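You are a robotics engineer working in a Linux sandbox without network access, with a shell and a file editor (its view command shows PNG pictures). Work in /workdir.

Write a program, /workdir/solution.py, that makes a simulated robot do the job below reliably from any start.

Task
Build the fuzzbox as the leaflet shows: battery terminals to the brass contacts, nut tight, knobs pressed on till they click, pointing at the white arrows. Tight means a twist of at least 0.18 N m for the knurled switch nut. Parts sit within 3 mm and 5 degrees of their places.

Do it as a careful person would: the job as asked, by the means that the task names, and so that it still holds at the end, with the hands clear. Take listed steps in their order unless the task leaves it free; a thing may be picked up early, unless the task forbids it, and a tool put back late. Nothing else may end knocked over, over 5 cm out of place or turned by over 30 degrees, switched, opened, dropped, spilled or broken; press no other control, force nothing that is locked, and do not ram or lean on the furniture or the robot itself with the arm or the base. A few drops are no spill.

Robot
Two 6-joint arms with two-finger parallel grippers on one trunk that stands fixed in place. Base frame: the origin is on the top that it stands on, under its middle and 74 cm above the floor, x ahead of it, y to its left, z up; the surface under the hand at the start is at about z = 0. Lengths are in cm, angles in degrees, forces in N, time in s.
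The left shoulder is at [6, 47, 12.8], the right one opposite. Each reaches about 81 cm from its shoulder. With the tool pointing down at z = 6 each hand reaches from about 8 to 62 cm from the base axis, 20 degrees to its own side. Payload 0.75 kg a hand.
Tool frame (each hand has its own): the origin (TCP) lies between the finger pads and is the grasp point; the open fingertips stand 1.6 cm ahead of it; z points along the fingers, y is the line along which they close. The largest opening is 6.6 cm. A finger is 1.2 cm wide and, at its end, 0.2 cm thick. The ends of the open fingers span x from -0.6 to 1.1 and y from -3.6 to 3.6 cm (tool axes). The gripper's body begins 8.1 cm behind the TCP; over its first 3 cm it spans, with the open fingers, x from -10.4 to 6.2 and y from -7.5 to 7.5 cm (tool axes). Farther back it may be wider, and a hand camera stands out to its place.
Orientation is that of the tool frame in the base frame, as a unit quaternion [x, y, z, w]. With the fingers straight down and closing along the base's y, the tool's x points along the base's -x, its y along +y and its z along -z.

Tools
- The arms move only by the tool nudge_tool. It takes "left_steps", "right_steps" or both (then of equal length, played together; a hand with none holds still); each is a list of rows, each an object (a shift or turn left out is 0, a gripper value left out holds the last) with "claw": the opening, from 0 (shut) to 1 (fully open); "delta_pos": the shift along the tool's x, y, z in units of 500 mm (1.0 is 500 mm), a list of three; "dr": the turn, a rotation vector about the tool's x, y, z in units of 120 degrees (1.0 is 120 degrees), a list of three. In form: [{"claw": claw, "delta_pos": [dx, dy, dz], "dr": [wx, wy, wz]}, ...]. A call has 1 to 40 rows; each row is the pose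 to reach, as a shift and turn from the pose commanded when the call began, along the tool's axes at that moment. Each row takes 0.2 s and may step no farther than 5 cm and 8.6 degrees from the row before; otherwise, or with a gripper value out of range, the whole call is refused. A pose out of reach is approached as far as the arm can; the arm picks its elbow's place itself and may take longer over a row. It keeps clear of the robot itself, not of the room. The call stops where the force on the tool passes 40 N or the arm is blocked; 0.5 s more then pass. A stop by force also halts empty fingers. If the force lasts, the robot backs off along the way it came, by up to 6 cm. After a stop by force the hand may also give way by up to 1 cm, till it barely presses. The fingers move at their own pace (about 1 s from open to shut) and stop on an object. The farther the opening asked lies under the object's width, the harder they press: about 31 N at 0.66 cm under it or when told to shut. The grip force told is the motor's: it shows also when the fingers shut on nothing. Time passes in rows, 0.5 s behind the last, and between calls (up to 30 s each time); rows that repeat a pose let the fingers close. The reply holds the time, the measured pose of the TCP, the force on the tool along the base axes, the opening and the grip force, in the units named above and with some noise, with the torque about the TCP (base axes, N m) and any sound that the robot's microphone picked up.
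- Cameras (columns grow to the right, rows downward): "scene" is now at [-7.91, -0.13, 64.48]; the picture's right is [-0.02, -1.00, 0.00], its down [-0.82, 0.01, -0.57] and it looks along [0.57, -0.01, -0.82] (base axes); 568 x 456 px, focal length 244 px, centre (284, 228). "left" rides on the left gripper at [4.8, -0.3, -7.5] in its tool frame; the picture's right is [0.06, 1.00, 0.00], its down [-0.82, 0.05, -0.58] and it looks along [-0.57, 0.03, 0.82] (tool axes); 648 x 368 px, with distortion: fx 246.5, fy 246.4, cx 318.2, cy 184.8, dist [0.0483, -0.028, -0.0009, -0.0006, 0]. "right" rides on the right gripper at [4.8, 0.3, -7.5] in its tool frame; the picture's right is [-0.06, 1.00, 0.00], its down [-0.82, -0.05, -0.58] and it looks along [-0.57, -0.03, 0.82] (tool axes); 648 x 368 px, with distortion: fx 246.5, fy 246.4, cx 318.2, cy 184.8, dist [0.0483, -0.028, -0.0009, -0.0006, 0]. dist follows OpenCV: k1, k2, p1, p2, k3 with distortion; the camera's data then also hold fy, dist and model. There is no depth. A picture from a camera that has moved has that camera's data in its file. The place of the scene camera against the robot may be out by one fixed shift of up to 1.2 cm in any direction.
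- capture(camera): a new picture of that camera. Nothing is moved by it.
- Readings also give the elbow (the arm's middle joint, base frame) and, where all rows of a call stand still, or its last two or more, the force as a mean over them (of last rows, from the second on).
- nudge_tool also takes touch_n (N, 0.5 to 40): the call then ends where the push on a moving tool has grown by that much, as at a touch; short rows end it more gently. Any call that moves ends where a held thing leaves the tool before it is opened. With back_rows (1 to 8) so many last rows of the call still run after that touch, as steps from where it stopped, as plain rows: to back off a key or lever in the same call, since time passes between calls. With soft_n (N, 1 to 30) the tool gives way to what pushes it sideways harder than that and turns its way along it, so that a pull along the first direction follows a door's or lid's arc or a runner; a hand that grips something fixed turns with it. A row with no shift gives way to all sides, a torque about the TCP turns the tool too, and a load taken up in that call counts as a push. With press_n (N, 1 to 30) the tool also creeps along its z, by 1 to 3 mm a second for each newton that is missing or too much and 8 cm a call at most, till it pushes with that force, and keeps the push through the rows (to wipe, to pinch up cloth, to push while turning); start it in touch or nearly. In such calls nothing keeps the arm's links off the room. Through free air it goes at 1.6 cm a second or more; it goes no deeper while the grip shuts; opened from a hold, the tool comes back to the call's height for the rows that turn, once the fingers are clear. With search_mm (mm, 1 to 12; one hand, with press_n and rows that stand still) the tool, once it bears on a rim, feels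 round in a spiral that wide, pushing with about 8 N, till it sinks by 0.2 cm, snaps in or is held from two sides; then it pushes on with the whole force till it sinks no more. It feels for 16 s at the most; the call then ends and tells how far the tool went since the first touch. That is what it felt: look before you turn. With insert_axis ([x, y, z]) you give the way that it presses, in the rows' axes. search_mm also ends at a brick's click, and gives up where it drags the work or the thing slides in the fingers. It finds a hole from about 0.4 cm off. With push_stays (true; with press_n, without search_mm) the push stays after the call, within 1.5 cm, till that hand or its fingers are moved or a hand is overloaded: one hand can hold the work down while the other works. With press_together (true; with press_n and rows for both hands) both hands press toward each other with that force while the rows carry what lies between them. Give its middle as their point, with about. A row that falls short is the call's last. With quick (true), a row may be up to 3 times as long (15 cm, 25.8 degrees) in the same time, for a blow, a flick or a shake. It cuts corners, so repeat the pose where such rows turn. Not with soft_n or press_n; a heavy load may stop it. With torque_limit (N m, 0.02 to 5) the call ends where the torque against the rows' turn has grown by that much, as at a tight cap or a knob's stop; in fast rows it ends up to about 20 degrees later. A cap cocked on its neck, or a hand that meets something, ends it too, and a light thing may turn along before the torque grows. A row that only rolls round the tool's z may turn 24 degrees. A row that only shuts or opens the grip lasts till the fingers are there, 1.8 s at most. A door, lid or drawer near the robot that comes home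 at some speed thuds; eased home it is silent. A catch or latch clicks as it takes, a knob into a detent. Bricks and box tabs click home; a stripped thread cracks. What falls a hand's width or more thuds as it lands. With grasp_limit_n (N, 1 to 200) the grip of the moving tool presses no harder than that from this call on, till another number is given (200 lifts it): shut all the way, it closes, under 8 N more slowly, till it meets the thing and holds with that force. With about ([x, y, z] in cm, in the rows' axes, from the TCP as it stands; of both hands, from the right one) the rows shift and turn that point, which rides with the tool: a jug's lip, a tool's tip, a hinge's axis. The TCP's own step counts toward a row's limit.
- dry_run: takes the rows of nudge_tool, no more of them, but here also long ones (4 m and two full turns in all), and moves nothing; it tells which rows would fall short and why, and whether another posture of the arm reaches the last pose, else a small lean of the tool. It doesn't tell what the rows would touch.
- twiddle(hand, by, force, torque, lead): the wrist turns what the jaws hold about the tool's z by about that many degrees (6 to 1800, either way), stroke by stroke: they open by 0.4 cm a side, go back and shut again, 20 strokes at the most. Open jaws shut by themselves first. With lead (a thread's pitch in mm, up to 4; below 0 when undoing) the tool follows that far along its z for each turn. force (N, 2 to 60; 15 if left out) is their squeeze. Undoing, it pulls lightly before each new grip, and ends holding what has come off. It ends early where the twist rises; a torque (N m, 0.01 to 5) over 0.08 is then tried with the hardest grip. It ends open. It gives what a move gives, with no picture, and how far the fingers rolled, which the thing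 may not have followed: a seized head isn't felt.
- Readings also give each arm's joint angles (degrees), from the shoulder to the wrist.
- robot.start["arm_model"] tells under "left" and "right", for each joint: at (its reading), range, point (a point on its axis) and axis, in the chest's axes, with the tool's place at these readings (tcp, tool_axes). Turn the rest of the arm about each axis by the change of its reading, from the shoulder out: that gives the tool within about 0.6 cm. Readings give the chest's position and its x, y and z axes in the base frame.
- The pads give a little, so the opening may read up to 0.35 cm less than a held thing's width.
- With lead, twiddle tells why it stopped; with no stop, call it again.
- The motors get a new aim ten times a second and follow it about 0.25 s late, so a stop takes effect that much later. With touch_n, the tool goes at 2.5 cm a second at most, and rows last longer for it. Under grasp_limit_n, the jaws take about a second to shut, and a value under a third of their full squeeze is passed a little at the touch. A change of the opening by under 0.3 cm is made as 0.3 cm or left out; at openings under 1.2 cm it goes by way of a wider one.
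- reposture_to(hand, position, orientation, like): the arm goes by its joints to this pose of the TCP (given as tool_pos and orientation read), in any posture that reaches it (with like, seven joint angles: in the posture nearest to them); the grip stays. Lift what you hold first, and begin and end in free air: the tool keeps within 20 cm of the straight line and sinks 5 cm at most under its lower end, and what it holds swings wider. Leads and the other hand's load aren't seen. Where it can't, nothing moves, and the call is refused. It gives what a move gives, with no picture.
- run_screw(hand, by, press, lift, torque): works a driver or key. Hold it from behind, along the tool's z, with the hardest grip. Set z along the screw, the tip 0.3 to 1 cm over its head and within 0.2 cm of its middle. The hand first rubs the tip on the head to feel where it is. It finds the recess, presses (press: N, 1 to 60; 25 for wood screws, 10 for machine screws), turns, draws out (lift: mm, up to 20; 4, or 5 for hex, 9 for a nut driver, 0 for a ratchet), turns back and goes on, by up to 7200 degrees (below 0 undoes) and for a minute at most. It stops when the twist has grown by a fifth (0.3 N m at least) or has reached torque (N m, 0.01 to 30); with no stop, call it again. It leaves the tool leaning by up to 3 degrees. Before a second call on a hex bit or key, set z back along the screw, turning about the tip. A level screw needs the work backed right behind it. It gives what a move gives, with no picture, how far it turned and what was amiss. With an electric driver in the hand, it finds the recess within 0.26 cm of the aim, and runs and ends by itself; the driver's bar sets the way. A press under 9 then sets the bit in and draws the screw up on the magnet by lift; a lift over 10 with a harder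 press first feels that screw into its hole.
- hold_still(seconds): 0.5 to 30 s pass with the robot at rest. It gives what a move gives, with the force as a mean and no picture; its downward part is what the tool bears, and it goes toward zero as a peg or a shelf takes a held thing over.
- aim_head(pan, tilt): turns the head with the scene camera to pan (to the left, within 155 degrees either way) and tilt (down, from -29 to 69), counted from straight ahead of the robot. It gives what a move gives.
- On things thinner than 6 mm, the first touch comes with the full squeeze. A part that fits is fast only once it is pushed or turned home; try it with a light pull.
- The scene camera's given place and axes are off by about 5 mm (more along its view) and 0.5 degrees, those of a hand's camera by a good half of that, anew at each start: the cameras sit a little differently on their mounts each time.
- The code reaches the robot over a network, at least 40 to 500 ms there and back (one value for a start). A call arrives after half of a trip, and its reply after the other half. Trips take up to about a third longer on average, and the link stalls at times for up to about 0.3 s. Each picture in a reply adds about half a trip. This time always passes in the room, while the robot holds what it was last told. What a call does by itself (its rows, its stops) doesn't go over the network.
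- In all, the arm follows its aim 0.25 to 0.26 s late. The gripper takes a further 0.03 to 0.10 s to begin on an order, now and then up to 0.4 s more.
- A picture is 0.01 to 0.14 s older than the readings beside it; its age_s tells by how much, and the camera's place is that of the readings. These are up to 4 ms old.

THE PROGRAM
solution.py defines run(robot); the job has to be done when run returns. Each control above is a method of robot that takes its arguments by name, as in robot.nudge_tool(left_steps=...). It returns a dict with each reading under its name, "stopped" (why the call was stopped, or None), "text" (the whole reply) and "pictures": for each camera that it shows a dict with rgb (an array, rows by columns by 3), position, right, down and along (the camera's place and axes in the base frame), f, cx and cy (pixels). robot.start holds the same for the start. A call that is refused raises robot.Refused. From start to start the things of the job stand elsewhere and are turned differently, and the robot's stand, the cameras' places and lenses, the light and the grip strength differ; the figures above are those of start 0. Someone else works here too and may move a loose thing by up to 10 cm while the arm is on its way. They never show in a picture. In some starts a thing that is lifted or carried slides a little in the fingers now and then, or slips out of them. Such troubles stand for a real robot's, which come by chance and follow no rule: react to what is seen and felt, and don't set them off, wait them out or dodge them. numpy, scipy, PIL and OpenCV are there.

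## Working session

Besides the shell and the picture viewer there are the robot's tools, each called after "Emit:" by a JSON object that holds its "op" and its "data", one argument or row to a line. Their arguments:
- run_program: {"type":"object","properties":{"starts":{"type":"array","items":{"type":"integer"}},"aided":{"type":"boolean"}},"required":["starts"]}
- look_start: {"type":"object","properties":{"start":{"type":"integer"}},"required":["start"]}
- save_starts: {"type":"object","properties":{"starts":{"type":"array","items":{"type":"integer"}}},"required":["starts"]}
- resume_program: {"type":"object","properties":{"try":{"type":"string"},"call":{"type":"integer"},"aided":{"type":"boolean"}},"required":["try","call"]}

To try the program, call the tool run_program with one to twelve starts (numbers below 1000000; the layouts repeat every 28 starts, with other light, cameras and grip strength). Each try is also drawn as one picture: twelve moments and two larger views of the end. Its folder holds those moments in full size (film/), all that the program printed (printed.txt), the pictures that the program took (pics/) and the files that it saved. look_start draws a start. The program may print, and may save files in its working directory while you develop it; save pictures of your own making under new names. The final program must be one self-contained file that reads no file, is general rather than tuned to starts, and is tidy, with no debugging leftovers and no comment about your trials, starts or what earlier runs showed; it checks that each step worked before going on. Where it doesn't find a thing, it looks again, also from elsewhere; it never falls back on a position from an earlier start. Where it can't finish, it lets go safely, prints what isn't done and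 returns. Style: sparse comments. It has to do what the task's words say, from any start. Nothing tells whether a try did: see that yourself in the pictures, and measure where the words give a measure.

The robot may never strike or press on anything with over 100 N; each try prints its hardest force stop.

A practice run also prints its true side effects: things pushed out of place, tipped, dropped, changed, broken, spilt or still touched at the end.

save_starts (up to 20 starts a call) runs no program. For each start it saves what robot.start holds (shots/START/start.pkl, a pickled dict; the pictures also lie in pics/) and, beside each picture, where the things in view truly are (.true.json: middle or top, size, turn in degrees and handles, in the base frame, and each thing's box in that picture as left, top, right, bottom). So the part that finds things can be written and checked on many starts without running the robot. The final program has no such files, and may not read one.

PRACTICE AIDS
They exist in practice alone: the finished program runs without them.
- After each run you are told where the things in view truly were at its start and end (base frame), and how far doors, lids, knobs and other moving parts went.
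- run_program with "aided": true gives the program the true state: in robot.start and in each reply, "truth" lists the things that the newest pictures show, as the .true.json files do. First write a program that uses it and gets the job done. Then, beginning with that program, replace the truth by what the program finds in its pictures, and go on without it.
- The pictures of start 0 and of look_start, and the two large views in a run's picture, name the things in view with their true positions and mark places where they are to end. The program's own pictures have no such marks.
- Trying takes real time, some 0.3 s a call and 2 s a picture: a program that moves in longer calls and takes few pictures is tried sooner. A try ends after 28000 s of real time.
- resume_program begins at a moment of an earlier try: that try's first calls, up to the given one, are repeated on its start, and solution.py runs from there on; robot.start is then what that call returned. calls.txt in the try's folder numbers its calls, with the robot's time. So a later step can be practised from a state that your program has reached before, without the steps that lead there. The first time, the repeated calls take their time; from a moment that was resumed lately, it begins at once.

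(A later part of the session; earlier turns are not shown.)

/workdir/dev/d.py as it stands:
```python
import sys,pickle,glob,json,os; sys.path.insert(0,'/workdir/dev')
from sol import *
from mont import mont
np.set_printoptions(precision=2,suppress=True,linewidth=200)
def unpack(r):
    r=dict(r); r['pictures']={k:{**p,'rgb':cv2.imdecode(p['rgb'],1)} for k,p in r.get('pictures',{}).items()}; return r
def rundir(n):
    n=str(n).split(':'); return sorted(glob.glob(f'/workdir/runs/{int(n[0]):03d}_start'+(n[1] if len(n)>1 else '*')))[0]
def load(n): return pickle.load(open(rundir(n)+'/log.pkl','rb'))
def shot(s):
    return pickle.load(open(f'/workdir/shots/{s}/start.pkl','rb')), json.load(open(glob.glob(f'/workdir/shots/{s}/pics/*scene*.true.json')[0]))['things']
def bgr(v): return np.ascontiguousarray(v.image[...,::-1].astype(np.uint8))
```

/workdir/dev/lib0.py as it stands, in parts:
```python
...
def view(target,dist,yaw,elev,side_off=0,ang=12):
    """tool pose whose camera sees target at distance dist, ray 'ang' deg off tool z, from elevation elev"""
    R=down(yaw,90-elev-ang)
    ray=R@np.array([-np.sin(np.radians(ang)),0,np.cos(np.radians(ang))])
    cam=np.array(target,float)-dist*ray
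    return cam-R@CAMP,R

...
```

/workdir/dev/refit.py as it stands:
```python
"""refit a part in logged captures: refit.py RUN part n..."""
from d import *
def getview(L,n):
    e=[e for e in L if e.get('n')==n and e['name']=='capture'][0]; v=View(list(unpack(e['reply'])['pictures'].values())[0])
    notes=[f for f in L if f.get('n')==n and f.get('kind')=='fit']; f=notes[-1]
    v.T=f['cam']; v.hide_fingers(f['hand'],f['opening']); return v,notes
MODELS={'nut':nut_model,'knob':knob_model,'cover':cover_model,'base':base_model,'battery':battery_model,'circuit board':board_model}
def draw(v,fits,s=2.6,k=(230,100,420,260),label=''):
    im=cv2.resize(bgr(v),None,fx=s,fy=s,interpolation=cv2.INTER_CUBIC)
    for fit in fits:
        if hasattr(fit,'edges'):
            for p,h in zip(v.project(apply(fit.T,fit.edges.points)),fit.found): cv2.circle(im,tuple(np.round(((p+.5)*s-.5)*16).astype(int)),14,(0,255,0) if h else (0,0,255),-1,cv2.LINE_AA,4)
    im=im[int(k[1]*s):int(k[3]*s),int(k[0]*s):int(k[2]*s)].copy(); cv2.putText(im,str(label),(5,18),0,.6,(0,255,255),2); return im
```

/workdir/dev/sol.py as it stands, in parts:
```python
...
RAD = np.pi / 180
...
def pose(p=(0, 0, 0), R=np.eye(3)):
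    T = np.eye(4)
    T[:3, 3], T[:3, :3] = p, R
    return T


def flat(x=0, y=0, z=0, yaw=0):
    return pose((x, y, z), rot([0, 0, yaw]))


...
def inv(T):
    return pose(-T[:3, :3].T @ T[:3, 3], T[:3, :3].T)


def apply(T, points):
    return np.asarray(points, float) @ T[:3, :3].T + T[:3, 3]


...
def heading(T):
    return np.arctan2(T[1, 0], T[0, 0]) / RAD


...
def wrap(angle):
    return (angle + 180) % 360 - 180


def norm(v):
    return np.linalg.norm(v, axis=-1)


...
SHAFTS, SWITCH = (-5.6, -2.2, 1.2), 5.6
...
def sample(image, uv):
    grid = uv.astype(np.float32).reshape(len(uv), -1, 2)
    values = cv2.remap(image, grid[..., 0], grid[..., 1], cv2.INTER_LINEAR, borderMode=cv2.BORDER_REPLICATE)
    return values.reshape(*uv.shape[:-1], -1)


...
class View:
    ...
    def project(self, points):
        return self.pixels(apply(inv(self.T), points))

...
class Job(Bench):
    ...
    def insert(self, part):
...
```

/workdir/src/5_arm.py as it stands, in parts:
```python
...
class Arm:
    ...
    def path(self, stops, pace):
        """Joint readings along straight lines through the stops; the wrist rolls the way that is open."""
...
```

View /workdir/tmp/a.png

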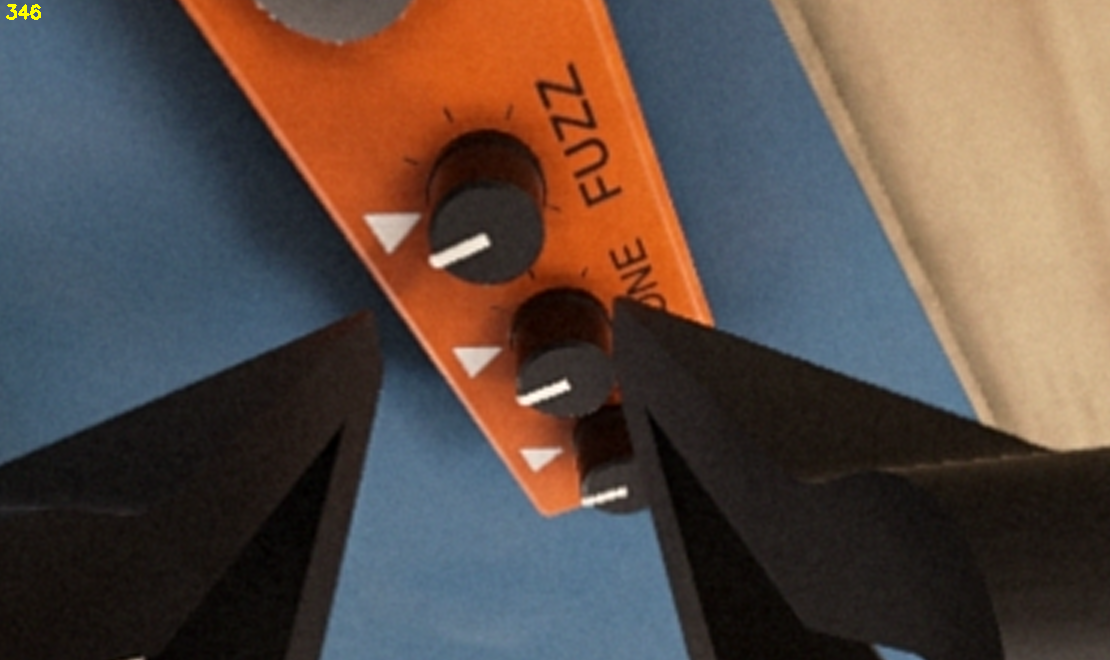

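```bash
cd /workdir && cat > tmp/p1.py <<'E'
import sys; sys.path.insert(0,'/workdir/dev')
from refit import *
def slant(view,T):
    along,across=np.linspace(.15,.8,14),np.linspace(-.34,.34,35)
    total=0
    for _ in range(3):
        grid=np.stack(np.broadcast_arrays(across,along[:,None],1.72),-1)
        uv=view.project(apply(T@flat(yaw=total),grid))
        white=sample(view.image,uv).min(2)
        white=np.maximum(white-(.35*white.max(1,keepdims=True)+.65*np.percentile(white,20)),0)
        ok=(white.sum(1)>.5*np.median(white.sum(1)))
        mid=(white@across)/np.maximum(white.sum(1),1e-6)
        k,c=np.polyfit(along[ok],mid[ok],1)
        T=T@flat(yaw=total)@pose((c,0,0))@flat(yaw=-total); total-=np.arctan(k)/RAD
    return total,np.std(mid[ok]-k*along[ok]-c),ok.sum()
for run,truth,init in (('22:4',(-3,0,0),(-65,86,-95)),('22:5',(-1,-3,-1),(-99,178,84))):
    L=load(run)
    for n in sorted({f['n'] for f in L if f.get('kind')=='fit' and f['part']=='knob'}):
        v,notes=getview(L,n); f=[f for f in notes if f['part']=='knob'][-1]; v.T=f['cam']
        T=f['cam']@f['rel']; base=notes[-1]['base']; i=f['idx']-5
        if f['parent']=='base' or norm((inv(base)@T)[:3,3]-(SHAFTS[i],0,3.8))<.4:
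            T2=base@flat(SHAFTS[i],0,3.8); v.T=notes[-1]['cam']
            print(run,n,i,f['parent'],'fit %.1f'%wrap(heading(T)-heading(base)),'line %.1f %.3f %d'%slant(v,T2),'truth',truth[i],' others',['%.1f'%slant(v,base@flat(SHAFTS[k],0,3.8))[0] for k in range(i)])
        elif f['parent'] is None: print(run,n,i,'mat fit %.1f'%wrap(heading(T)-init[i]),'line %.1f'%wrap(heading(T)+slant(v,T)[0]-init[i]))
        else: print(run,n,i,'   held: line-fit %.1f'%slant(v,T)[0],'yaw in hand %.1f'%(heading(inv(f['hand'])@T@flat(yaw=slant(v,T)[0]))),(inv(f['hand'])@T)[:3,2])
E
python3 tmp/p1.py
```

```text
22:4 248 0 mat fit 0.3 line -0.6
22:4 250 0 mat fit 1.3 line -0.1
22:4 255 0 mat fit 2.1 line -0.4
22:4 258 0    held: line-fit -2.3 yaw in hand -26.6 [-0.18 -0.   -0.98]
22:4 260 0    held: line-fit -0.6 yaw in hand -26.7 [-0.19 -0.01 -0.98]
22:4 263 0    held: line-fit -0.9 yaw in hand -26.3 [-0.19 -0.01 -0.98]
22:4 271 0 right fit 0.3 line -1.4 0.003 14 truth -3  others []
22:4 278 0 base fit -0.4 line -3.4 0.003 14 truth -3  others []
22:4 281 1 mat fit -2.3 line -0.5
22:4 283 1 mat fit -0.4 line -0.7
22:4 286 1 mat fit -0.2 line -1.7
22:4 289 1    held: line-fit -2.7 yaw in hand 17.1 [-0.02  0.01 -1.  ]
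22:4 292 1    held: line-fit -1.5 yaw in hand 16.6 [-0.03  0.01 -1.  ]
22:4 295 1    held: line-fit -1.4 yaw in hand 16.7 [-0.03  0.01 -1.  ]
22:4 302 1 right fit -3.9 line -6.5 0.003 14 truth 0  others ['-3.4']
22:4 304 1 right fit -2.6 line -3.6 0.002 14 truth 0  others ['-6.6']
22:4 306 1 right fit -1.2 line -1.9 0.003 14 truth 0  others ['-53.8']
22:4 312 1 base fit 1.0 line 0.9 0.003 14 truth 0  others ['-3.0']
22:4 315 2 mat fit 0.1 line -0.5
22:4 317 2 mat fit 1.0 line -0.4
22:4 320 2 mat fit 1.6 line -0.2
22:4 323 2    held: line-fit -1.7 yaw in hand -13.6 [-0.03  0.   -1.  ]
22:4 325 2    held: line-fit -1.4 yaw in hand -13.5 [-0.04  0.01 -1.  ]
22:4 328 2    held: line-fit -0.8 yaw in hand -13.7 [-0.04  0.   -1.  ]
22:4 336 2 right fit 5.3 line 5.4 0.003 14 truth 0  others ['-3.1', '0.6']
22:4 338 2 right fit 1.9 line 1.5 0.003 14 truth 0  others ['2.9', '0.4']
22:4 340 2 right fit 0.8 line -0.1 0.008 14 truth 0  others ['74.1', '0.2']
22:4 346 2 base fit 0.9 line 0.1 0.002 14 truth 0  others ['-2.0', '0.3']
22:5 264 0 mat fit 1.1 line -0.1
22:5 266 0 mat fit 2.2 line 0.1
22:5 271 0 mat fit 2.9 line 0.0
22:5 274 0    held: line-fit -2.4 yaw in hand -15.3 [-0.18  0.01 -0.98]
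22:5 276 0    held: line-fit -1.8 yaw in hand -15.5 [-0.18  0.01 -0.98]
22:5 279 0    held: line-fit -1.8 yaw in hand -15.2 [-0.18  0.01 -0.98]
22:5 284 0 right fit 3.4 line 4.0 0.010 14 truth -1  others []
22:5 286 0 right fit 1.7 line 1.3 0.005 14 truth -1  others []
22:5 288 0 right fit -0.2 line -1.7 0.002 14 truth -1  others []
22:5 297 0 base fit 0.2 line -1.8 0.001 14 truth -1  others []
22:5 300 1 mat fit 2.5 line 0.7
22:5 302 1 mat fit 2.3 line 0.8
22:5 305 1 mat fit 2.8 line 1.4
22:5 308 1    held: line-fit -5.3 yaw in hand 1.2 [-0.02  0.01 -1.  ]
22:5 310 1    held: line-fit -2.1 yaw in hand 1.0 [-0.01  0.02 -1.  ]
22:5 313 1    held: line-fit -1.5 yaw in hand 1.3 [-0.01  0.02 -1.  ]
22:5 319 1 right fit 0.5 line -2.4 0.003 14 truth -3  others ['-1.3']
22:5 322 1 base fit -0.0 line -1.7 0.001 14 truth -3  others ['-1.6']
22:5 325 2 mat fit -1.7 line -0.5
22:5 328 2 mat fit -0.5 line -0.5
22:5 332 2 mat fit 0.4 line -0.9
22:5 335 2    held: line-fit -3.8 yaw in hand 2.3 [-0.02  0.02 -1.  ]
22:5 338 2    held: line-fit -1.3 yaw in hand 0.5 [-0.    0.01 -1.  ]
22:5 341 2    held: line-fit -1.2 yaw in hand 0.3 [-0.01  0.01 -1.  ]
22:5 347 2 right fit 0.8 line -1.0 0.002 14 truth -1  others ['0.3', '-2.6']
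22:5 352 2 base fit 0.1 line -1.1 0.002 14 truth -1  others ['-2.3', '-2.4']
```

```bash
cd /workdir; wc -l src/*.py dev/*.py; cat src/5_arm.py
```

```text
    99 src/1_geom.py
   201 src/2_models.py
   190 src/3_vision.py
    66 src/3b_plan.py
   103 src/4_belief.py
   229 src/5_arm.py
   260 src/6_job.py
   324 src/7_steps.py
    30 dev/ba.py
    11 dev/build.py
    18 dev/cp.py
    12 dev/d.py
    33 dev/dbg.py
     9 dev/full.py
    31 dev/hooks.py
    91 dev/lib0.py
    22 dev/mont.py
    16 dev/rec.py
    13 dev/refit.py
    14 dev/show.py
  1472 dev/sol.py
   202 dev/vis.py
    18 dev/x1.py
    23 dev/x2.py
    23 dev/x3.py
    20 dev/x4.py
    34 dev/x5.py
    29 dev/x6.py
    21 dev/x7.py
    25 dev/x8.py
  3639 total
# ---------------------------------------------------------------- arms

class Arm:
    """One arm: its kinematics, the errors of its readings, and moves that allow for its friction."""

    JOINTS = [0, 1, 3, 4, 5, 6]
    PLAY = np.array([.07, .1, .1, .15, .15, .15])
    # How far a joint stays behind its aim: by sag and by friction, each plus a part per cm of gravity's lever
    SAG, SAG_RATE = np.array([0, .1, -1.1, 0, .07, 0]), np.array([0, .027, -.024, .04, .02, 0])
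    RUB, RUB_RATE = np.array([.2, .15, .4, .25, .32, .32]), np.array([0, -.018, -.005, 0, 0, 0])
    LEAST_REVERSAL = np.array([.04, .2, .1, .1, .1, .15])

    def __init__(self, robot, side, belief):
        self.robot, self.side, self.belief = robot, side, belief
        start = robot.start
        spec, chest = start["arm_model"][side], np.array(start["chest position"])
        self.q0, self.limits = (np.array(spec[key])[self.JOINTS] for key in ("at", "range"))
        self.pivots, self.axes = np.array(spec["point"])[self.JOINTS] + chest, unit(np.array(spec["axis"])[self.JOINTS])
        self.tool0 = pose(spec["tcp"] + chest, Rotation.from_matrix(np.transpose(spec["tool_axes"])).as_matrix())
        self.sense = -np.sign(self.axes[0, 2])
        self.mount = inv(self.read_pose(start)) @ camera_pose(start["pictures"][side])
        self.offsets = belief.add(spread(1.5, 2, 2, 2, 2, 2))
        self.flex = belief.add(spread(0, .015, .015, .02, .02, 0))
        self.play = belief.add(spread(*self.PLAY))
        into_camera = adjoint(self.mount)
        self.mount_error = belief.add(into_camera @ spread(.22, .22, .27, .3, .3, .3) @ into_camera.T)
        self.q, self.way, self.trim = self.q0, np.ones(6), np.zeros((2, 6))
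        self.sent, self.adrift, self.clicked = self.read_pose(start), False, False
        self.read(start)

    def read_pose(self, reply):
        return pose(reply[self.side + "_tool_pos"], Rotation.from_quat(reply[self.side + "_orientation"]).as_matrix())

    def read(self, reply):
        self.opening, self.force = reply[self.side + "_gripper_width"], np.array(reply[self.side + "_ft_force"])
        self.twist = reply[self.side + "_wrist_torque"][2]
        self.clicked |= any(sound in str(reply.get("heard")) for sound in ("snap", "click"))
        self.stands_at(self.solve(self.read_pose(reply), np.array(reply[self.side + "_joint angles"])[self.JOINTS]))

    def stands_at(self, q):
        travel = abs(q - self.q)
        self.belief.fade(self.play, np.exp(-travel / 25 - travel.max() / 100 - .3 * np.tanh(travel)), self.PLAY)
        self.q = q

    def forward(self, q):
        """The tool's pose, and its shift and turn per degree of each joint."""
        T, axes, pivots = np.eye(4), [], []
        for axis, pivot, R in zip(self.axes, self.pivots, rot(self.axes * (q - self.q0)[:, None])):
            axes.append(T[:3, :3] @ axis)
            pivots.append(apply(T, pivot))
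            T = T @ pose(pivot - R @ pivot, R)
        T = T @ self.tool0
        return T, np.vstack([np.cross(axes, T[:3, 3] - pivots).T * RAD, np.transpose(axes)])

    def solve(self, T, q):
        for _ in range(25):
            now, J = self.forward(q)
            miss = np.r_[T[:3, 3] - now[:3, 3], rotvec(T[:3, :3] @ now[:3, :3].T)]
            step = np.linalg.solve(J.T @ J + 1e-5 * np.eye(6), J.T @ miss)
            q = q + step / max(1, abs(step).max() / 20)
            if abs(step).max() < 1e-3:
                break
        return q

    def levers(self, q):
        return self.forward(q)[1][2] / RAD

    def error(self, q):
        """True minus read joint angles."""
        x = self.belief.x
        return x[self.offsets] + x[self.play] + x[self.flex] * (self.levers(q) + [0, 45, 30, 0, 0, 0])

    def frame(self):
        T, J = self.forward(self.q + self.error(self.q))
        J = np.vstack([T[:3, :3].T @ J[:3], T[:3, :3].T @ J[3:]])
        slope = np.zeros((6, Belief.SIZE))
        slope[:, self.offsets] = slope[:, self.play] = J
        slope[:, self.flex] = J * (self.levers(self.q) + [0, 45, 30, 0, 0, 0])
        return Frame(T, slope)

    @property
    def T(self):
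        return self.frame().T

    def camera(self):
        return self.frame() @ self.belief.frame(self.mount, self.mount_error)

    def look(self):
        view = View(self.robot.capture(camera=self.side)["pictures"][self.side])
        self.stands_at(self.solve(view.T @ inv(self.mount), self.q))
        view.T, view.arm = self.camera().T, self
        view.hide_fingers(self.T, self.opening)
        return view

    def joints_for(self, T, q):
        """The reading at which the tool truly stands at T, or None if that is out of easy reach."""
        true = self.solve(T, q + self.error(q))
        q = true - self.error(true - self.error(q))
        easy = (q > self.limits[:, 0] + 4).all() and (q < self.limits[:, 1] - 4).all() and q[2] > 8 and q[4] > 8
        return q if easy and norm(self.forward(true)[0][:3, 3] - T[:3, 3]) < .01 else None

    def outward(self, point):
        away = point[:2] - self.pivots[0, :2]
        return np.arctan2(away[1], away[0]) / RAD

    def wrist_roll(self, T):
        return wrap(heading(T) - 180 - self.outward(T[:3, 3]))

    def posture(self, T):
        """Like joints_for, from scratch: elbow up and the wrist not wound."""
        guess = [-self.sense * self.outward(T[:3, 3]), 10, 90, 0, 80, self.sense * self.wrist_roll(T)]
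        return self.joints_for(T, np.array(guess))

    def lag(self, q, way):
        levers = self.levers(q)
        return (self.SAG + self.SAG_RATE * levers + way * (self.RUB + self.RUB_RATE * levers)
                + np.where(way > 0, *self.trim))

    def path(self, stops, pace):
        """Joint readings along straight lines through the stops; the wrist rolls the way that is open."""
        T, q, path = self.T, self.q, []
        for stop in stops:
            end = self.posture(stop)
            if end is None:
                raise Trouble(f"the {self.side} arm can't reach {np.round(stop[:3, 3])}")
            roll = self.wrist_roll(stop) + self.outward(stop[:3, 3]) - self.wrist_roll(T) - self.outward(T[:3, 3])
            rest = rotvec(stop[:3, :3] @ (rot([0, 0, roll]) @ T[:3, :3]).T)
            shift, first = stop[:3, 3] - T[:3, 3], q
            count = int(max(norm(shift) / 2.5, (abs(roll) + norm(rest)) / 6.5) / pace) + 1
            for s in np.arange(1, count + 1) / count:
                q = self.joints_for(pose(T[:3, 3] + s * shift, rot(s * rest) @ rot([0, 0, s * roll]) @ T[:3, :3]), q)
                if q is None:
                    q = first + s * (end - first)
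                path.append(q)
            T = stop
        return path

    def spare_shoulder(self, q, least):
        """Keeps the shoulder from rising, as its friction is the worst; a slight lean of the hand makes up for it."""
        J, others = self.forward(q)[1] * np.array([30, 30, 30, 1, 1, 1])[:, None], [0, 2, 3, 4, 5]
        more = np.clip(least - q[1], 0, 1.2)
        return q + more * np.insert(np.linalg.lstsq(J[:, others], -J[:, 1], rcond=None)[0], 1, 1)

    def move(self, *stops, pace=1., opening=None, sinking=False, touching=False, rest=1):
        """Goes through the stops, aiming each joint ahead by its friction and learning from what is left over."""
        at, way, aims, before = self.q, self.way.copy(), [], self.q
        for q in self.path(stops, pace):
            if sinking or touching:
                q = self.spare_shoulder(q, self.q[1] + .01)
            turns_back = (q - at) * way < -self.LEAST_REVERSAL
            moves = turns_back | ((q - at) * way > 0)
            way = np.where(turns_back, -way, way)
            if touching or sinking and q[1] >= self.q[1]:
                way[1], moves[1] = 1, True
            at = np.where(moves, q, at)
            aims.append(at + self.lag(at, way) - way * self.LEAST_REVERSAL * ~moves)
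        stopped = self.send([self.forward(aim)[0] for aim in aims + aims[-1:] * rest], opening)
        self.way = way
        if stopped:
            raise Trouble(stopped)
        if touching:
            return
        miss = aims[-1] - self.q - self.lag(self.q, way)
        if self.adrift or abs(miss).max() > 4:
            return self.resync()
        telling = ((self.q - before) * way > .08) | (miss * way > 0)
        self.trim += telling * np.clip(miss, -.6, .6) * np.where([way > 0, way < 0], .35, .2)

    def reach(self, T, across=.15, along=.2, tries=3):
        """Comes down to T and mends what is left over."""
        for _ in range(tries):
            miss = T[:3, 3] - self.T[:3, 3]
            if norm(miss[:2]) < across and abs(miss[2]) < along and norm(gap(T, self.T)[3:]) < 2:
                break
            if miss[2] > along:
                self.move(raised(T, .6))
            self.move(T, sinking=True)

    def press(self, T, force, give=.5):
        """Aims ever deeper below T, till the push reaches force, something clicks or the hand sinks too far."""
        self.clicked = False
        for depth in np.arange(.3, 4.6, .35):
            self.move(raised(T, -depth), touching=True, rest=2)
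            if self.clicked or self.force[2] > force or self.T[2, 3] < T[2, 3] - give:
                break

    def settled(self):
        """The aim that puts every joint in the middle of its friction, where it stays put best."""
        return self.forward(self.q + (self.lag(self.q, 1) + self.lag(self.q, -1)) / 2)[0]

    def resync(self):
        """Gives the arm, which must be free to move, a known aim again."""
        self.sent, self.adrift = self.settled(), False
        self.read(self.robot.reposture_to(hand=self.side, position=list(self.sent[:3, 3]),
                                          orientation=list(Rotation.from_matrix(self.sent[:3, :3]).as_quat()),
                                          like=list(np.insert(self.q, 2, 0))))

    def grip(self, opening):
        self.send([self.settled()] * (3 if opening else 6), opening)

    def roll(self, angle, step=20, **options):
        """Turns the wrist alone, clockwise from above; tells whether it was stopped."""
        turns = np.linspace(0, angle, int(np.ceil(abs(angle) / step)) + 1)[1:]
        self.way[5] = -self.sense * np.sign(angle)
        return self.command([np.r_[np.zeros(5), turn] for turn in turns], **options)

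    def send(self, poses, opening=None):
        """Commands the poses in turn, in rows short enough for the robot; tells why it stopped, if it did."""
        rows, last = [], self.sent
        for T in poses:
            step = gap(last, T)
            count = int(max(norm(step[:3]) / 4.8, norm(step[3:]) / 8.3)) + 1
            rows += [bump(last, step * (i + 1) / count) for i in range(count)]
            last = T
        for batch in np.array_split(rows, (len(rows) + 19) // 20):
            stopped = self.command([gap(self.sent, T) for T in batch], opening)
            if stopped:
                return stopped

    def command(self, steps, opening=None, **options):
        rows = [{"delta_pos": list(step[:3] / 50), "dr": list(step[3:] / 120)} for step in steps]
        if opening is not None:
            rows[0]["claw"] = float(np.clip(opening / FULLY_OPEN, 0, 1))
        reply = self.robot.nudge_tool(**{self.side + "_steps": rows}, **options)
        self.read(reply)
        self.sent = bump(self.sent, steps[-1])
        if reply["stopped"]:
            self.sent, self.adrift = self.read_pose(reply), True
        return reply["stopped"]
```

```bash
cd /workdir; cat src/6_job.py
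```

```text
# ---------------------------------------------------------------- the workplace

MAT_Z = 1.1
DECK = PLATE_TOP + COVER_HEIGHT
PAD = np.array([.33, 0, 1.2])


def gripper_points(opening):
    points = [corner for side in (1, -1) for z in (1.7, 1, .2, -.6, -1.5, -2.5)
              for corner in finger_section(side, opening, z)]
    points += [(x, side * (opening / 2 + y), z) for side in (1, -1) for x in (-2.5, 2) for y, z in ((3, -3), (5, -5))]
    return np.array(points + [(x, y, -8.1) for x in (-10.4, -2, 6.2) for y in (-7.5, 0, 7.5)] + [(6.5, 0, -6)])


def pointer_turn(view, T):
    """How far a knob's white line is turned from where the pose T has it."""
    turns = np.arange(-180, 180, 3)
    line = np.c_[np.zeros(8), np.linspace(.3, .75, 8), np.full(8, 1.7)]
    uv = np.array([view.project(apply(T @ flat(yaw=turn), line)) for turn in turns])
    return turns[(sample(view.image, uv).min(2) * view.shows(uv)).mean(1).argmax()]


class Bench:
    """The arms and the parts: where they are, and how the hands get about among them."""

    def __init__(self, robot):
        self.robot, self.belief = robot, Belief()
        self.arms = self.left, self.right = Arm(robot, "left", self.belief), Arm(robot, "right", self.belief)
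        new = partial(Part, self.belief)
        self.base = new("base", base_model(), (16, 5.8, PIN_TOP), seat=flat())
        self.battery = new("battery", battery_model(), (4.8, 2.6, 1.75), (.15, 0, 1), flat(BATTERY_X, 0, PLATE_TOP), 1.7)
        self.board = new("circuit board", board_model(), (11, 4.4, 2.9), (0, 0, .08), flat(BOARD_X, 0, POST_TOP), 1)
        self.cover = new("cover", cover_model(), (16, 5.8, COVER_HEIGHT), (0, 0, 2.4), flat(0, 0, PLATE_TOP), 2.1)
        self.nut = new("nut", nut_model(), (2.8, 2.8, 1.2), (0, 0, .7), flat(SWITCH, 0, DECK + THREAD), 1.35)
        self.knobs = [new("knob", knob_model(), (2, 2, 1.7), (0, 0, 1), flat(x, 0, DECK + .1), 1.22) for x in SHAFTS]
        self.parts = [self.base, self.battery, self.board, self.cover, self.nut, *self.knobs]
        self.far_edge, self.scene_shift, self.busy = np.inf, np.zeros(2), None

    # ---- seeing

    def known(self, but=None):
        return [part for part in self.parts if part.local is not None and part is not but]

    def held_by(self, arm):
        return next((part for part in self.parts if part.parent is arm), None)

    def fit(self, view, part, turns=None):
        camera = view.arm.camera()
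        view.T = camera.T
        others = [(other.model, other.T) for other in self.known(but=part)]
        return Fit(view, part.model, part.T, self.belief.covariance(camera.inverse() @ part.frame()), others, turns)

    def track(self, view, part, least=20, share=.55):
        """Measures a part about where it is thought to be; tells whether it was there."""
        fit = self.fit(view, part, [0] if part.round else None)
        there = fit.count >= least and fit.share >= share and fit.surprise < 7
        self.debug(view, part, fit, there)
        if there:
            self.belief.update(view.arm.camera().inverse() @ part.frame(), gap(part.T, fit.T), fit.info)
            view.T = view.arm.camera().T
        return there

    def debug(self, view, part, fit, good):
        pass

    def outermost(self):
        return next((part for part in (self.cover, self.board) if part.mounted), self.base)

    def track_pedal(self, view):
        parts = [self.base, self.board] if self.outermost() is self.board else [self.outermost()]
        return any([self.track(view, part, 30, .65) for part in parts])

    def locate_pedal(self, view):
        """Like track_pedal, allowing for it having been pushed."""
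        for doubt in (.03, .3, 1):
            self.may_have_shifted(doubt)
            if self.track_pedal(view):
                return True
        return False

    def may_have_shifted(self, doubt=.12):
        self.base.loosen(spread(doubt, doubt, 0, 0, 0, 7 * doubt))

    def see_fingers(self, view):
        arm = view.arm
        hand = self.belief.frame(arm.mount, arm.mount_error).inverse()
        view.T, view.free[:] = arm.camera().T, True
        fit = Fit(view, fingers_model(arm.opening), arm.T, self.belief.covariance(hand), turns=[0])
        if fit.count > 20 and fit.share > .7:
            self.belief.update(hand, gap(arm.T, fit.T), fit.info)
        view.T = arm.camera().T
        view.hide_fingers(arm.T, arm.opening)

    def rest_height(self, part):
        return MAT_Z + (1 if part is self.board else 0)

    def lay(self, part, xy, yaw, doubt=1., turn=5.):
        """Takes a part to be lying loose at about this place."""
        slant = 6 if part is self.cover else .4
        part.put(flat(*xy, self.rest_height(part), yaw), spread(doubt, doubt, .05 * slant + .04, slant, slant, turn))

    def unclaimed(self, part, spots):
        def claimed(xy):
            return any(other.distance([(*xy, other.T[2, 3] + .5)])[0] < .3 for other in self.known(but=part)
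                       if other.size[0] >= part.size[0] and not isinstance(other.parent, Arm))
        return [(xy, yaw) for xy, yaw in spots if not claimed(xy)]

    def overview(self, level=1.1):
        for arm in self.arms:
            self.park(arm)
        view = View(self.robot.capture(camera="scene")["pictures"]["scene"])
        view.T[:2, 3] += self.scene_shift
        return Plan(view, MAT_Z + level)

    def spot_pedal(self):
        """Finds the pedal roughly, from above."""
        top = self.outermost()
        plan = self.overview(top.seat[2, 3] + (2.6 if top is self.cover else 1.1))
        spots = plan.spots(top.name, plan.far_edge())
        if not spots:
            raise Trouble("the pedal's base is not in sight")
        (xy, yaw), was = spots[0], -90 if self.base.local is None else heading(self.base.T)
        there = flat(*xy, MAT_Z + .32, was + wrap(2 * (yaw - was)) / 2) @ flat(-top.seat[0, 3])
        self.base.put(there, spread(1, 1, .12, .1, .1, 3))

    def survey(self):
        """Finds the loose parts roughly, from above."""
        plan = self.overview()
        self.far_edge = plan.far_edge()
        loose = [part for part in self.parts[1:] if part.parent is None]
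        for part in loose:
            part.local = None
        for part in sorted(loose, key=lambda part: -part.size[0]):
            spots = self.unclaimed(part, plan.spots(part.name, self.far_edge))
            if part in self.knobs:
                spots = sorted(spots[:sum(knob.local is None for knob in self.knobs)], key=lambda spot: -spot[0][1])
            for xy, yaw in spots[:1]:
                self.lay(part, xy, yaw)

    def recognise(self, view, part):
        """Finds a loose part anywhere near where it was, whichever way it is turned."""
        was, fits = part.T[:2, 3], []
        spots = self.unclaimed(part, Plan(view, self.rest_height(part) + part.size[2] * .6).spots(part.name))
        spots = sorted(spots, key=lambda spot: norm(spot[0] - was))[:2] + [(was, heading(part.T))]
        for xy, yaw in spots:
            for guess in (yaw, yaw + 180) if part.long else (yaw,):
                self.lay(part, xy, guess, 1 if part.long else .6, 8 if part.long else 180)
                fits.append(self.fit(view, part, None if part.long else [0] if part.round else range(0, 360, 10)))
            best = max(fits, key=lambda fit: fit.share * (fit.count > 20))
            self.lay(part, best.T[:2, 3], heading(best.T), .5, 4)
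            if part in self.knobs:
                self.lay(part, best.T[:2, 3], heading(best.T) + pointer_turn(view, best.T), .5, 6)
            if self.track(view, part, 25, .65):
                return True
        self.lay(part, was, heading(part.T))
        return False

    # ---- moving

    def clearance(self, hand, opening, but=None, loose_only=False):
        points = apply(hand, gripper_points(opening))
        others = [other for other in self.known(but) if not isinstance(other.parent, Arm)]
        room = [other.distance(points).min() for other in others
                if not (loose_only and self.base in (other, other.parent) and other not in self.knobs)]
        return min(room + [(self.far_edge + .5 * points[:, 2] - points[:, 0]).min()])

    def ceiling(self, start, end, radius, but=None):
        """The top of the tallest thing within radius of a level line."""
        line = np.linspace(start[:3, 3], end[:3, 3], 30)
        tops = [MAT_Z]
        for other in self.known(but):
            line[:, 2] = other.T[2, 3] + .5
            if not isinstance(other.parent, Arm) and other.distance(line).min() < radius:
                tops.append(other.corners()[:, 2].max())
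            if other is self.base and norm(line - apply(other.T, (SWITCH, 0, .5))).min() < radius + 1.5:
                tops.append(other.T[2, 3] + BUTTON_TOP)
        return max(tops)

    def within_reach(self, arm, hand, margin=20):
        q = arm.posture(hand)
        return q is not None and (q + arm.error(q))[2] > margin

    def safe_levels(self, arm, start, goal):
        """The two poses, each raised till the hand and its load clear the things between them."""
        held = self.held_by(arm)
        points = gripper_points(arm.opening)[:8]
        if held:
            points = np.vstack([points, apply(inv(arm.T), held.corners())])
        level = self.ceiling(start, goal, max(5., norm(points[:, :2]).max() + 1.5)) + 1.2
        for T in (start, goal):
            lift = max(0, level - apply(T, points)[:, 2].min())
            while lift > .3 and not self.within_reach(arm, raised(T, lift), 12):
                lift -= .3
            yield raised(T, lift)

    def travel(self, arm, goal, **options):
        """Up as far as the things on the way call for, across, and down to the goal."""
        self.take_turn(arm)
        ends = arm.T, goal
        arm.move(*[T for T, end in zip(self.safe_levels(arm, *ends), ends) if T[2, 3] > end[2, 3] + .3], goal, **options)

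    def park(self, arm):
        side, empty = 1 if arm is self.left else -1, self.held_by(arm) is None
        home = hand_down((27, 35 * side, 20 if empty else 12), -30 * side)
        if norm(arm.T[:3, 3] - home[:3, 3]) > 4:
            self.busy = arm
            self.travel(arm, home, pace=1.3 if empty else 1)
        if self.busy is arm:
            self.busy = None

    def take_turn(self, arm):
        if self.busy not in (None, arm):
            self.park(self.busy)
        self.busy = arm

    def nearer_arm(self, point):
        return min(self.arms, key=lambda arm: norm(point[:2] - arm.pivots[0, :2]))

    def other(self, arm):
        return self.left if arm is self.right else self.right

    def look_at(self, arm, point, distance, yaw):
        out = arm.outward(point)
        for turn, pitch in [(yaw, 0), (yaw, 12), (yaw, -12), (out, 0), (out, 15), (out, 30), (out + 180, -15)]:
            hand = hand_down(point, turn, pitch) @ pose((-1, 0, -distance))
            if self.within_reach(arm, hand) and self.clearance(hand, FULLY_OPEN) > 1:
                self.take_turn(arm)
                self.travel(arm, hand)
                if arm.opening < FULLY_OPEN - .3:
                    arm.grip(FULLY_OPEN)
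                return arm.look()
        raise Trouble(f"the {arm.side} hand can't get to look at {np.round(point)}")

    def calibrate(self):
        """Lets each hand see the base from several sides."""
        self.robot.aim_head(pan=3, tilt=57)
        self.spot_pedal()
        rough = self.base.T[:2, 3]
        for arm, side in ((self.right, 1), (self.left, -1)):
            seen = 0
            for yaw, pitch, distance in ((30, 20, 14), (-50, -15, 9), (0, 5, 9), (85, 20, 9)):
                hand = hand_down(self.base.T[:3, 3] + (0, -side, 1), side * yaw, pitch) @ pose((-1, 0, -distance))
                if self.within_reach(arm, hand):
                    self.take_turn(arm)
                    arm.move(hand)
                    view = arm.look()
                    self.see_fingers(view)
                    seen += self.track(view, self.base, 60)
            if seen < 2:
                raise Trouble(f"the {arm.side} hand doesn't see the base")
        self.scene_shift = self.base.T[:2, 3] - rough

    def find_pedal(self, arm):
        """Finds the pedal anew, with the help of an empty hand."""
        self.spot_pedal()
        middle = apply(self.base.T, (0, 0, DECK))
        if not any(self.locate_pedal(self.look_at(arm, middle, 11, yaw)) for yaw in (0, arm.outward(middle))):
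            raise Trouble("the pedal is not in sight")
```

```bash
cd /workdir; cat src/7_steps.py
```

```text
# ---------------------------------------------------------------- the job

NUT_GAP, STROKE, TIGHT = 4, 300, .27


class Job(Bench):

    # ---- picking

    def hand_for(self, part, height, grasp=None):
        """Where the hand is when its part is this high above its seat."""
        return raised(self.base.T @ part.seat, height) @ (inv(part.relative) if grasp is None else grasp)

    def grasps(self, part):
        """Hand poses in the part's frame, each with a cost."""
        for yaw in range(0, 360, 15) if part.round else (0, 180):
            for pitch in (0, 8, -8, 15, -15, 22, -22):
                yield hand_down(part.grip, yaw, pitch) @ pose(-PAD), abs(pitch) / 10

    def plan_grasp(self, part):
        """The arm and grasp that serve both for taking the part and for putting it on its seat."""
        options, nearer = [], self.nearer_arm(part.T[:3, 3])
        for grasp, cost in self.grasps(part):
            for arm in self.arms:
                here, there = part.T @ grasp, self.hand_for(part, 0, grasp)
                if part is self.nut:
                    there = self.hand_for(part, 0, flat(yaw=-arm.wrist_roll(there)) @ grasp)
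                rolls = [arm.wrist_roll(here), arm.wrist_roll(there)]
                options.append((cost + (norm(rolls) / 170) ** 2 + (arm is not nearer), arm, grasp, here, there))
        best = (np.inf, None, None)
        for cost, arm, grasp, here, there in sorted(options, key=lambda option: option[0]):
            if cost >= best[0]:
                break
            room = min(self.clearance(here, part.opening, part, part.parent is self.base),
                       self.clearance(there, part.opening, part, True))
            cost += 6 * max(0, 1 - room) ** 2
            top = raised(there, BUTTON_TOP + 1 - part.seat[2, 3])
            if room > .1 and cost < best[0] and all(self.within_reach(arm, T) for T in (top, raised(here, 4), there, here)):
                best = (cost, arm, grasp)
        return best[1:]

    def find(self, part):
        if part.local is None:
            self.survey()
        if part.local is None:
            raise Trouble(f"the {part.name} is not in sight")
        top = apply(part.T, (0, 0, part.size[2]))
        arm = self.nearer_arm(top)
        yaw = arm.outward(top) / 2
        if part.long:
            yaw += wrap(2 * (heading(part.T) - yaw)) / 2
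        if not self.recognise(self.look_at(arm, top, 9 if part.long else 7, yaw), part):
            part.local = None
            raise Trouble(f"the {part.name} is not where it was")

    def pick(self, part):
        arm, grasp = self.plan_grasp(part)
        if arm is None:
            raise Trouble(f"no way to take the {part.name}")
        self.travel(arm, raised(part.T @ grasp, min(3.5, part.size[2] - part.grip[2] + 1.8)), opening=part.opening)
        if not self.track(arm.look(), part):
            raise Trouble(f"the {part.name} has moved")
        arm.reach(raised(part.T @ grasp, 1.1), across=.2, along=.4, tries=2)
        arm.reach(part.T @ grasp)
        if not self.track(arm.look(), part, share=.45):
            raise Trouble(f"the {part.name} is not between the fingers")
        held, lift = inv(arm.T) @ part.T, 2 + (part.entry if part.parent is self.base else 0)
        if part.parent is None:
            part.origin = part.T
        arm.grip(0)
        if abs(arm.opening - part.size[1]) > .5:
            arm.grip(part.opening)
            raise Trouble(f"the {part.name} is not in the hand")
        held[1, 3] -= apply(held, part.grip)[1]
        part.put(held, np.zeros((6, 6)), arm)
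        self.may_have_slid(part)
        arm.move(raised(arm.T, lift))
        self.check_hold(part)
        if part is self.nut:
            part.seat = part.seat @ flat(yaw=-arm.wrist_roll(self.hand_for(part, 0)))

    def may_have_slid(self, part, far=1):
        A = adjoint(inv(pose(PAD)) @ part.relative)
        part.loosen(A @ spread(.12 * far, .04, .12 * far, .7, 2.5 * far, 3 if part.round else .7) @ A.T)

    def check_hold(self, part):
        """Sees how a part sits in the hand; gives the view."""
        arm = part.parent
        if arm.opening < part.size[1] - .6:
            raise Trouble(f"the {part.name} has slipped out")
        view = arm.look()
        for far in (1, 4):
            self.may_have_slid(part, far)
            if self.track(view, part):
                return view
        raise Trouble(f"the {part.name} sits badly in the hand")

    # ---- placing

    def offset(self, part):
        return gap(self.base.T @ part.seat, part.T)

    def lookout(self, part):
        """A pose above the seat from which the hand sees the pedal past its load."""
        arm, low = part.parent, self.hand_for(part, part.entry)
        above = next(self.safe_levels(arm, low, low))
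        if not part.long:
            return above
        shifts = [pose(self.base.T[:3, :3] @ (x, y, 0)) @ above for x in (-2, 2, 0) for y in (7, -7)]
        return min(shifts, key=lambda T: norm(T[:3, 3] - arm.pivots[0]) + 100 * (T[0, 3] < 18 or not self.within_reach(arm, T)))

    def bring(self, part):
        arm = part.parent
        self.travel(arm, self.lookout(part))
        if not self.locate_pedal(self.check_hold(part)):
            self.find_pedal(self.other(arm))
            self.travel(arm, self.lookout(part))
            if not self.locate_pedal(self.check_hold(part)):
                raise Trouble("the pedal is not in sight")
        low = self.hand_for(part, part.entry)
        arm.move(next(self.safe_levels(arm, low, low)))

    def lower(self, part, aside):
        """Sinks a held part to its seat in short steps; tells whether it got there without catching."""
        arm = part.parent
        arm.reach(aside @ self.hand_for(part, part.entry + .45), across=.08, along=.25)
        for height in np.linspace(part.entry - .3, -.3, int(part.entry / .6) + 2):
            arm.move(aside @ self.hand_for(part, height), touching=True, rest=2)
            if self.offset(part)[2] > max(height, -.1) + .5:
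                return False
        if self.offset(part)[2] > .15:
            arm.move(self.hand_for(part, -.6), touching=True, rest=2)
        self.may_have_shifted(.05)
        self.track_pedal(self.check_hold(part))
        miss = self.offset(part)
        return miss[2] < .3 and norm(miss[3:5]) < (6 if part.round else 3)

    def insert(self, part):
        arm = part.parent
        arm.move(self.hand_for(part, part.entry + 1), sinking=True)
        for x, y in (0, 0), (0, 0), (.1, 0), (-.1, 0), (0, .1), (0, -.1), (.12, .12), (-.12, -.12), (.12, -.12), (-.12, .12):
            self.track_pedal(self.check_hold(part))
            if self.lower(part, pose((x, y, 0))):
                return
            arm.move(raised(arm.T, part.entry + .9 - self.offset(part)[2]))
            self.may_have_shifted(.05)
        raise Trouble(f"the {part.name} doesn't go in")

    def let_go(self, part):
        """Leaves a part on the pedal and takes the hand up."""
        arm, local = part.parent, inv(self.base.T) @ part.T
        arm.grip(part.opening)
        part.put(local, spread(.1, .1, .15, 2, 2, 2), self.base)
        arm.move(raised(arm.T, 3.5))
        self.may_have_shifted(.05)
        return arm.look()

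    def confirm(self, view, part):
        """Checks that a part sits in its place, and takes it as a piece of the pedal from then on."""
        self.track_pedal(view)
        if not self.track(view, part):
            part.parent = part.local = None
            raise Trouble(f"the {part.name} is not on the pedal")
        miss = self.offset(part)
        self.debug_miss(part, miss)
        if norm(miss[:2]) > .4 or miss[2] > .4 or norm(miss[3:5]) > (8 if part.round else 4):
            raise Trouble(f"the {part.name} sits askew")
        if part.long:
            self.may_have_shifted()
            part.put(part.seat, spread(.03, .03, .03, .15, .1, .2), self.base)
        part.mounted = True
        self.track_pedal(view)

    def debug_miss(self, part, miss):
        pass

    def present(self, part):
        """Brings a part, from wherever it is, down onto its seat."""
        if part.parent is None:
            self.find(part)
        self.pick(part)
        self.bring(part)
        self.insert(part)

    def mount(self, part):
        self.present(part)
        self.confirm(self.let_go(part), part)

    # ---- the nut

    def steady(self, arm):
        """Holds the far end of the cover down with shut fingertips, so that the pedal can't spin."""
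        if not self.locate_pedal(self.look_at(arm, apply(self.base.T, (-3, 0, DECK)), 8, heading(self.base.T))):
            self.find_pedal(arm)
        tips = self.base.T @ hand_down((-7, -1.3, DECK), -8, 55) @ pose((-.87, 0, -1.7))
        arm.move(raised(tips, 3), opening=0)
        arm.reach(raised(tips, .8))
        arm.press(tips, 9)
        if abs(arm.T[2, 3] - tips[2, 3]) > .5:
            raise Trouble("the hand misses the cover")
        self.busy = None

    def round_nut(self, arm, roll, height):
        """The hand's pose on the switch's axis, with the fingertips this high above the cover."""
        axis = apply(self.base.T, (SWITCH, 0, DECK + height + 1.7))
        return hand_down(axis, arm.outward(axis) + roll) @ pose((-.12, 0, 0))

    def regrip_nut(self, arm, height):
        arm.grip(NUT_GAP)
        arm.roll(arm.wrist_roll(arm.T) - STROKE / 2)
        if arm.adrift:
            arm.resync()
        self.locate_pedal(arm.look())
        arm.reach(self.round_nut(arm, STROKE / 2, height), across=.12, along=.15)
        arm.grip(0)
        if abs(arm.opening - 2.6) > .3:
            raise Trouble("the nut is not between the fingers")

    def tighten(self):
        arm = self.nearer_arm(apply(self.base.T, (SWITCH, 0, 0)))
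        self.steady(self.other(arm))
        self.travel(arm, self.round_nut(arm, 0, 2.6), opening=NUT_GAP)
        self.may_have_shifted()
        if not self.locate_pedal(arm.look()):
            raise Trouble("the pedal is not in sight")
        arm.reach(self.round_nut(arm, 0, 1))
        turned, idle = 0, []
        while turned < 3600:
            self.regrip_nut(arm, .4 + .7 * max(0, THREAD - turned / 3600))
            stopped = arm.roll(STROKE, 10, torque_limit=.14)
            turned += STROKE / 2 - arm.wrist_roll(arm.T)
            if stopped:
                break
            idle.append(arm.twist)
        print("turned", turned, idle)
        self.regrip_nut(arm, .4)
        twists = [0]
        while min(twists[-2:]) < TIGHT + np.median(idle):
            if arm.wrist_roll(arm.T) < -STROKE / 2:
                raise Trouble("the nut doesn't get tight")
            arm.roll(10 if twists[-1] < .12 else 4 if twists[-1] < TIGHT else 2)
            twists.append(arm.twist)
        print("twists", twists)
        arm.grip(NUT_GAP)
        self.nut.put(flat(SWITCH, 0, DECK), spread(.03, .03, .3, .3, .3, 1), self.base)
        view = arm.look()
        self.locate_pedal(view)
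        self.track(view, self.nut)
        print("nut height", self.nut.relative[2, 3] - DECK)
        self.park(arm)
        self.unsteady(self.other(arm))

    def unsteady(self, arm):
        arm.move(raised(arm.T, 4))
        self.park(arm)

    # ---- the knobs

    def press_on(self, knob):
        self.present(knob)
        arm = knob.parent
        for _ in range(3):
            if arm.clicked or abs(self.offset(knob)[5]) < 1.5:
                break
            arm.move(self.hand_for(knob, 0), touching=True)
            self.track_pedal(self.check_hold(knob))
        if not arm.clicked:
            arm.press(self.hand_for(knob, 0), 31)
        clicked, arm.clicked = arm.clicked, False
        print("clicked", clicked)
        self.confirm(self.let_go(knob), knob)

    # ---- the whole

    def put_back(self, part):
        arm = part.parent
        there = part.origin @ inv(part.relative)
        self.travel(arm, raised(there, 1.5))
        arm.press(raised(there, 1), 7, give=1.6)
        arm.grip(part.opening)
        arm.move(raised(arm.T, 3))

    def recover(self):
        """Empties the hands and takes them clear."""
        for arm in self.arms:
            part = self.held_by(arm)
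            if part and arm.opening > .5:
                self.put_back(part)
            elif arm.opening > .5:
                arm.grip(min(FULLY_OPEN, arm.opening + 1))
            if part:
                part.parent = part.local = None
        for arm in self.arms:
            self.park(arm)

    def attempt(self, step, *parts):
        for _ in range(4):
            try:
                return step(*parts)
            except Trouble as trouble:
                print("trouble:", trouble)
                self.recover()
        raise Trouble("gave up")

    def build(self):
        self.attempt(self.calibrate)
        self.survey()
        self.stage("a")
        for part in self.battery, self.board, self.cover, self.nut:
            self.attempt(self.mount, part)
            self.stage(part.name[:3])
        self.attempt(self.tighten)
        self.stage("tight")
        for i, knob in enumerate(self.knobs):
            self.attempt(self.press_on, knob)
            self.stage(f"k{i}")
        self.recover()

    def stage(self, name):
        pass


def run(robot):
    Job(robot).build()
```

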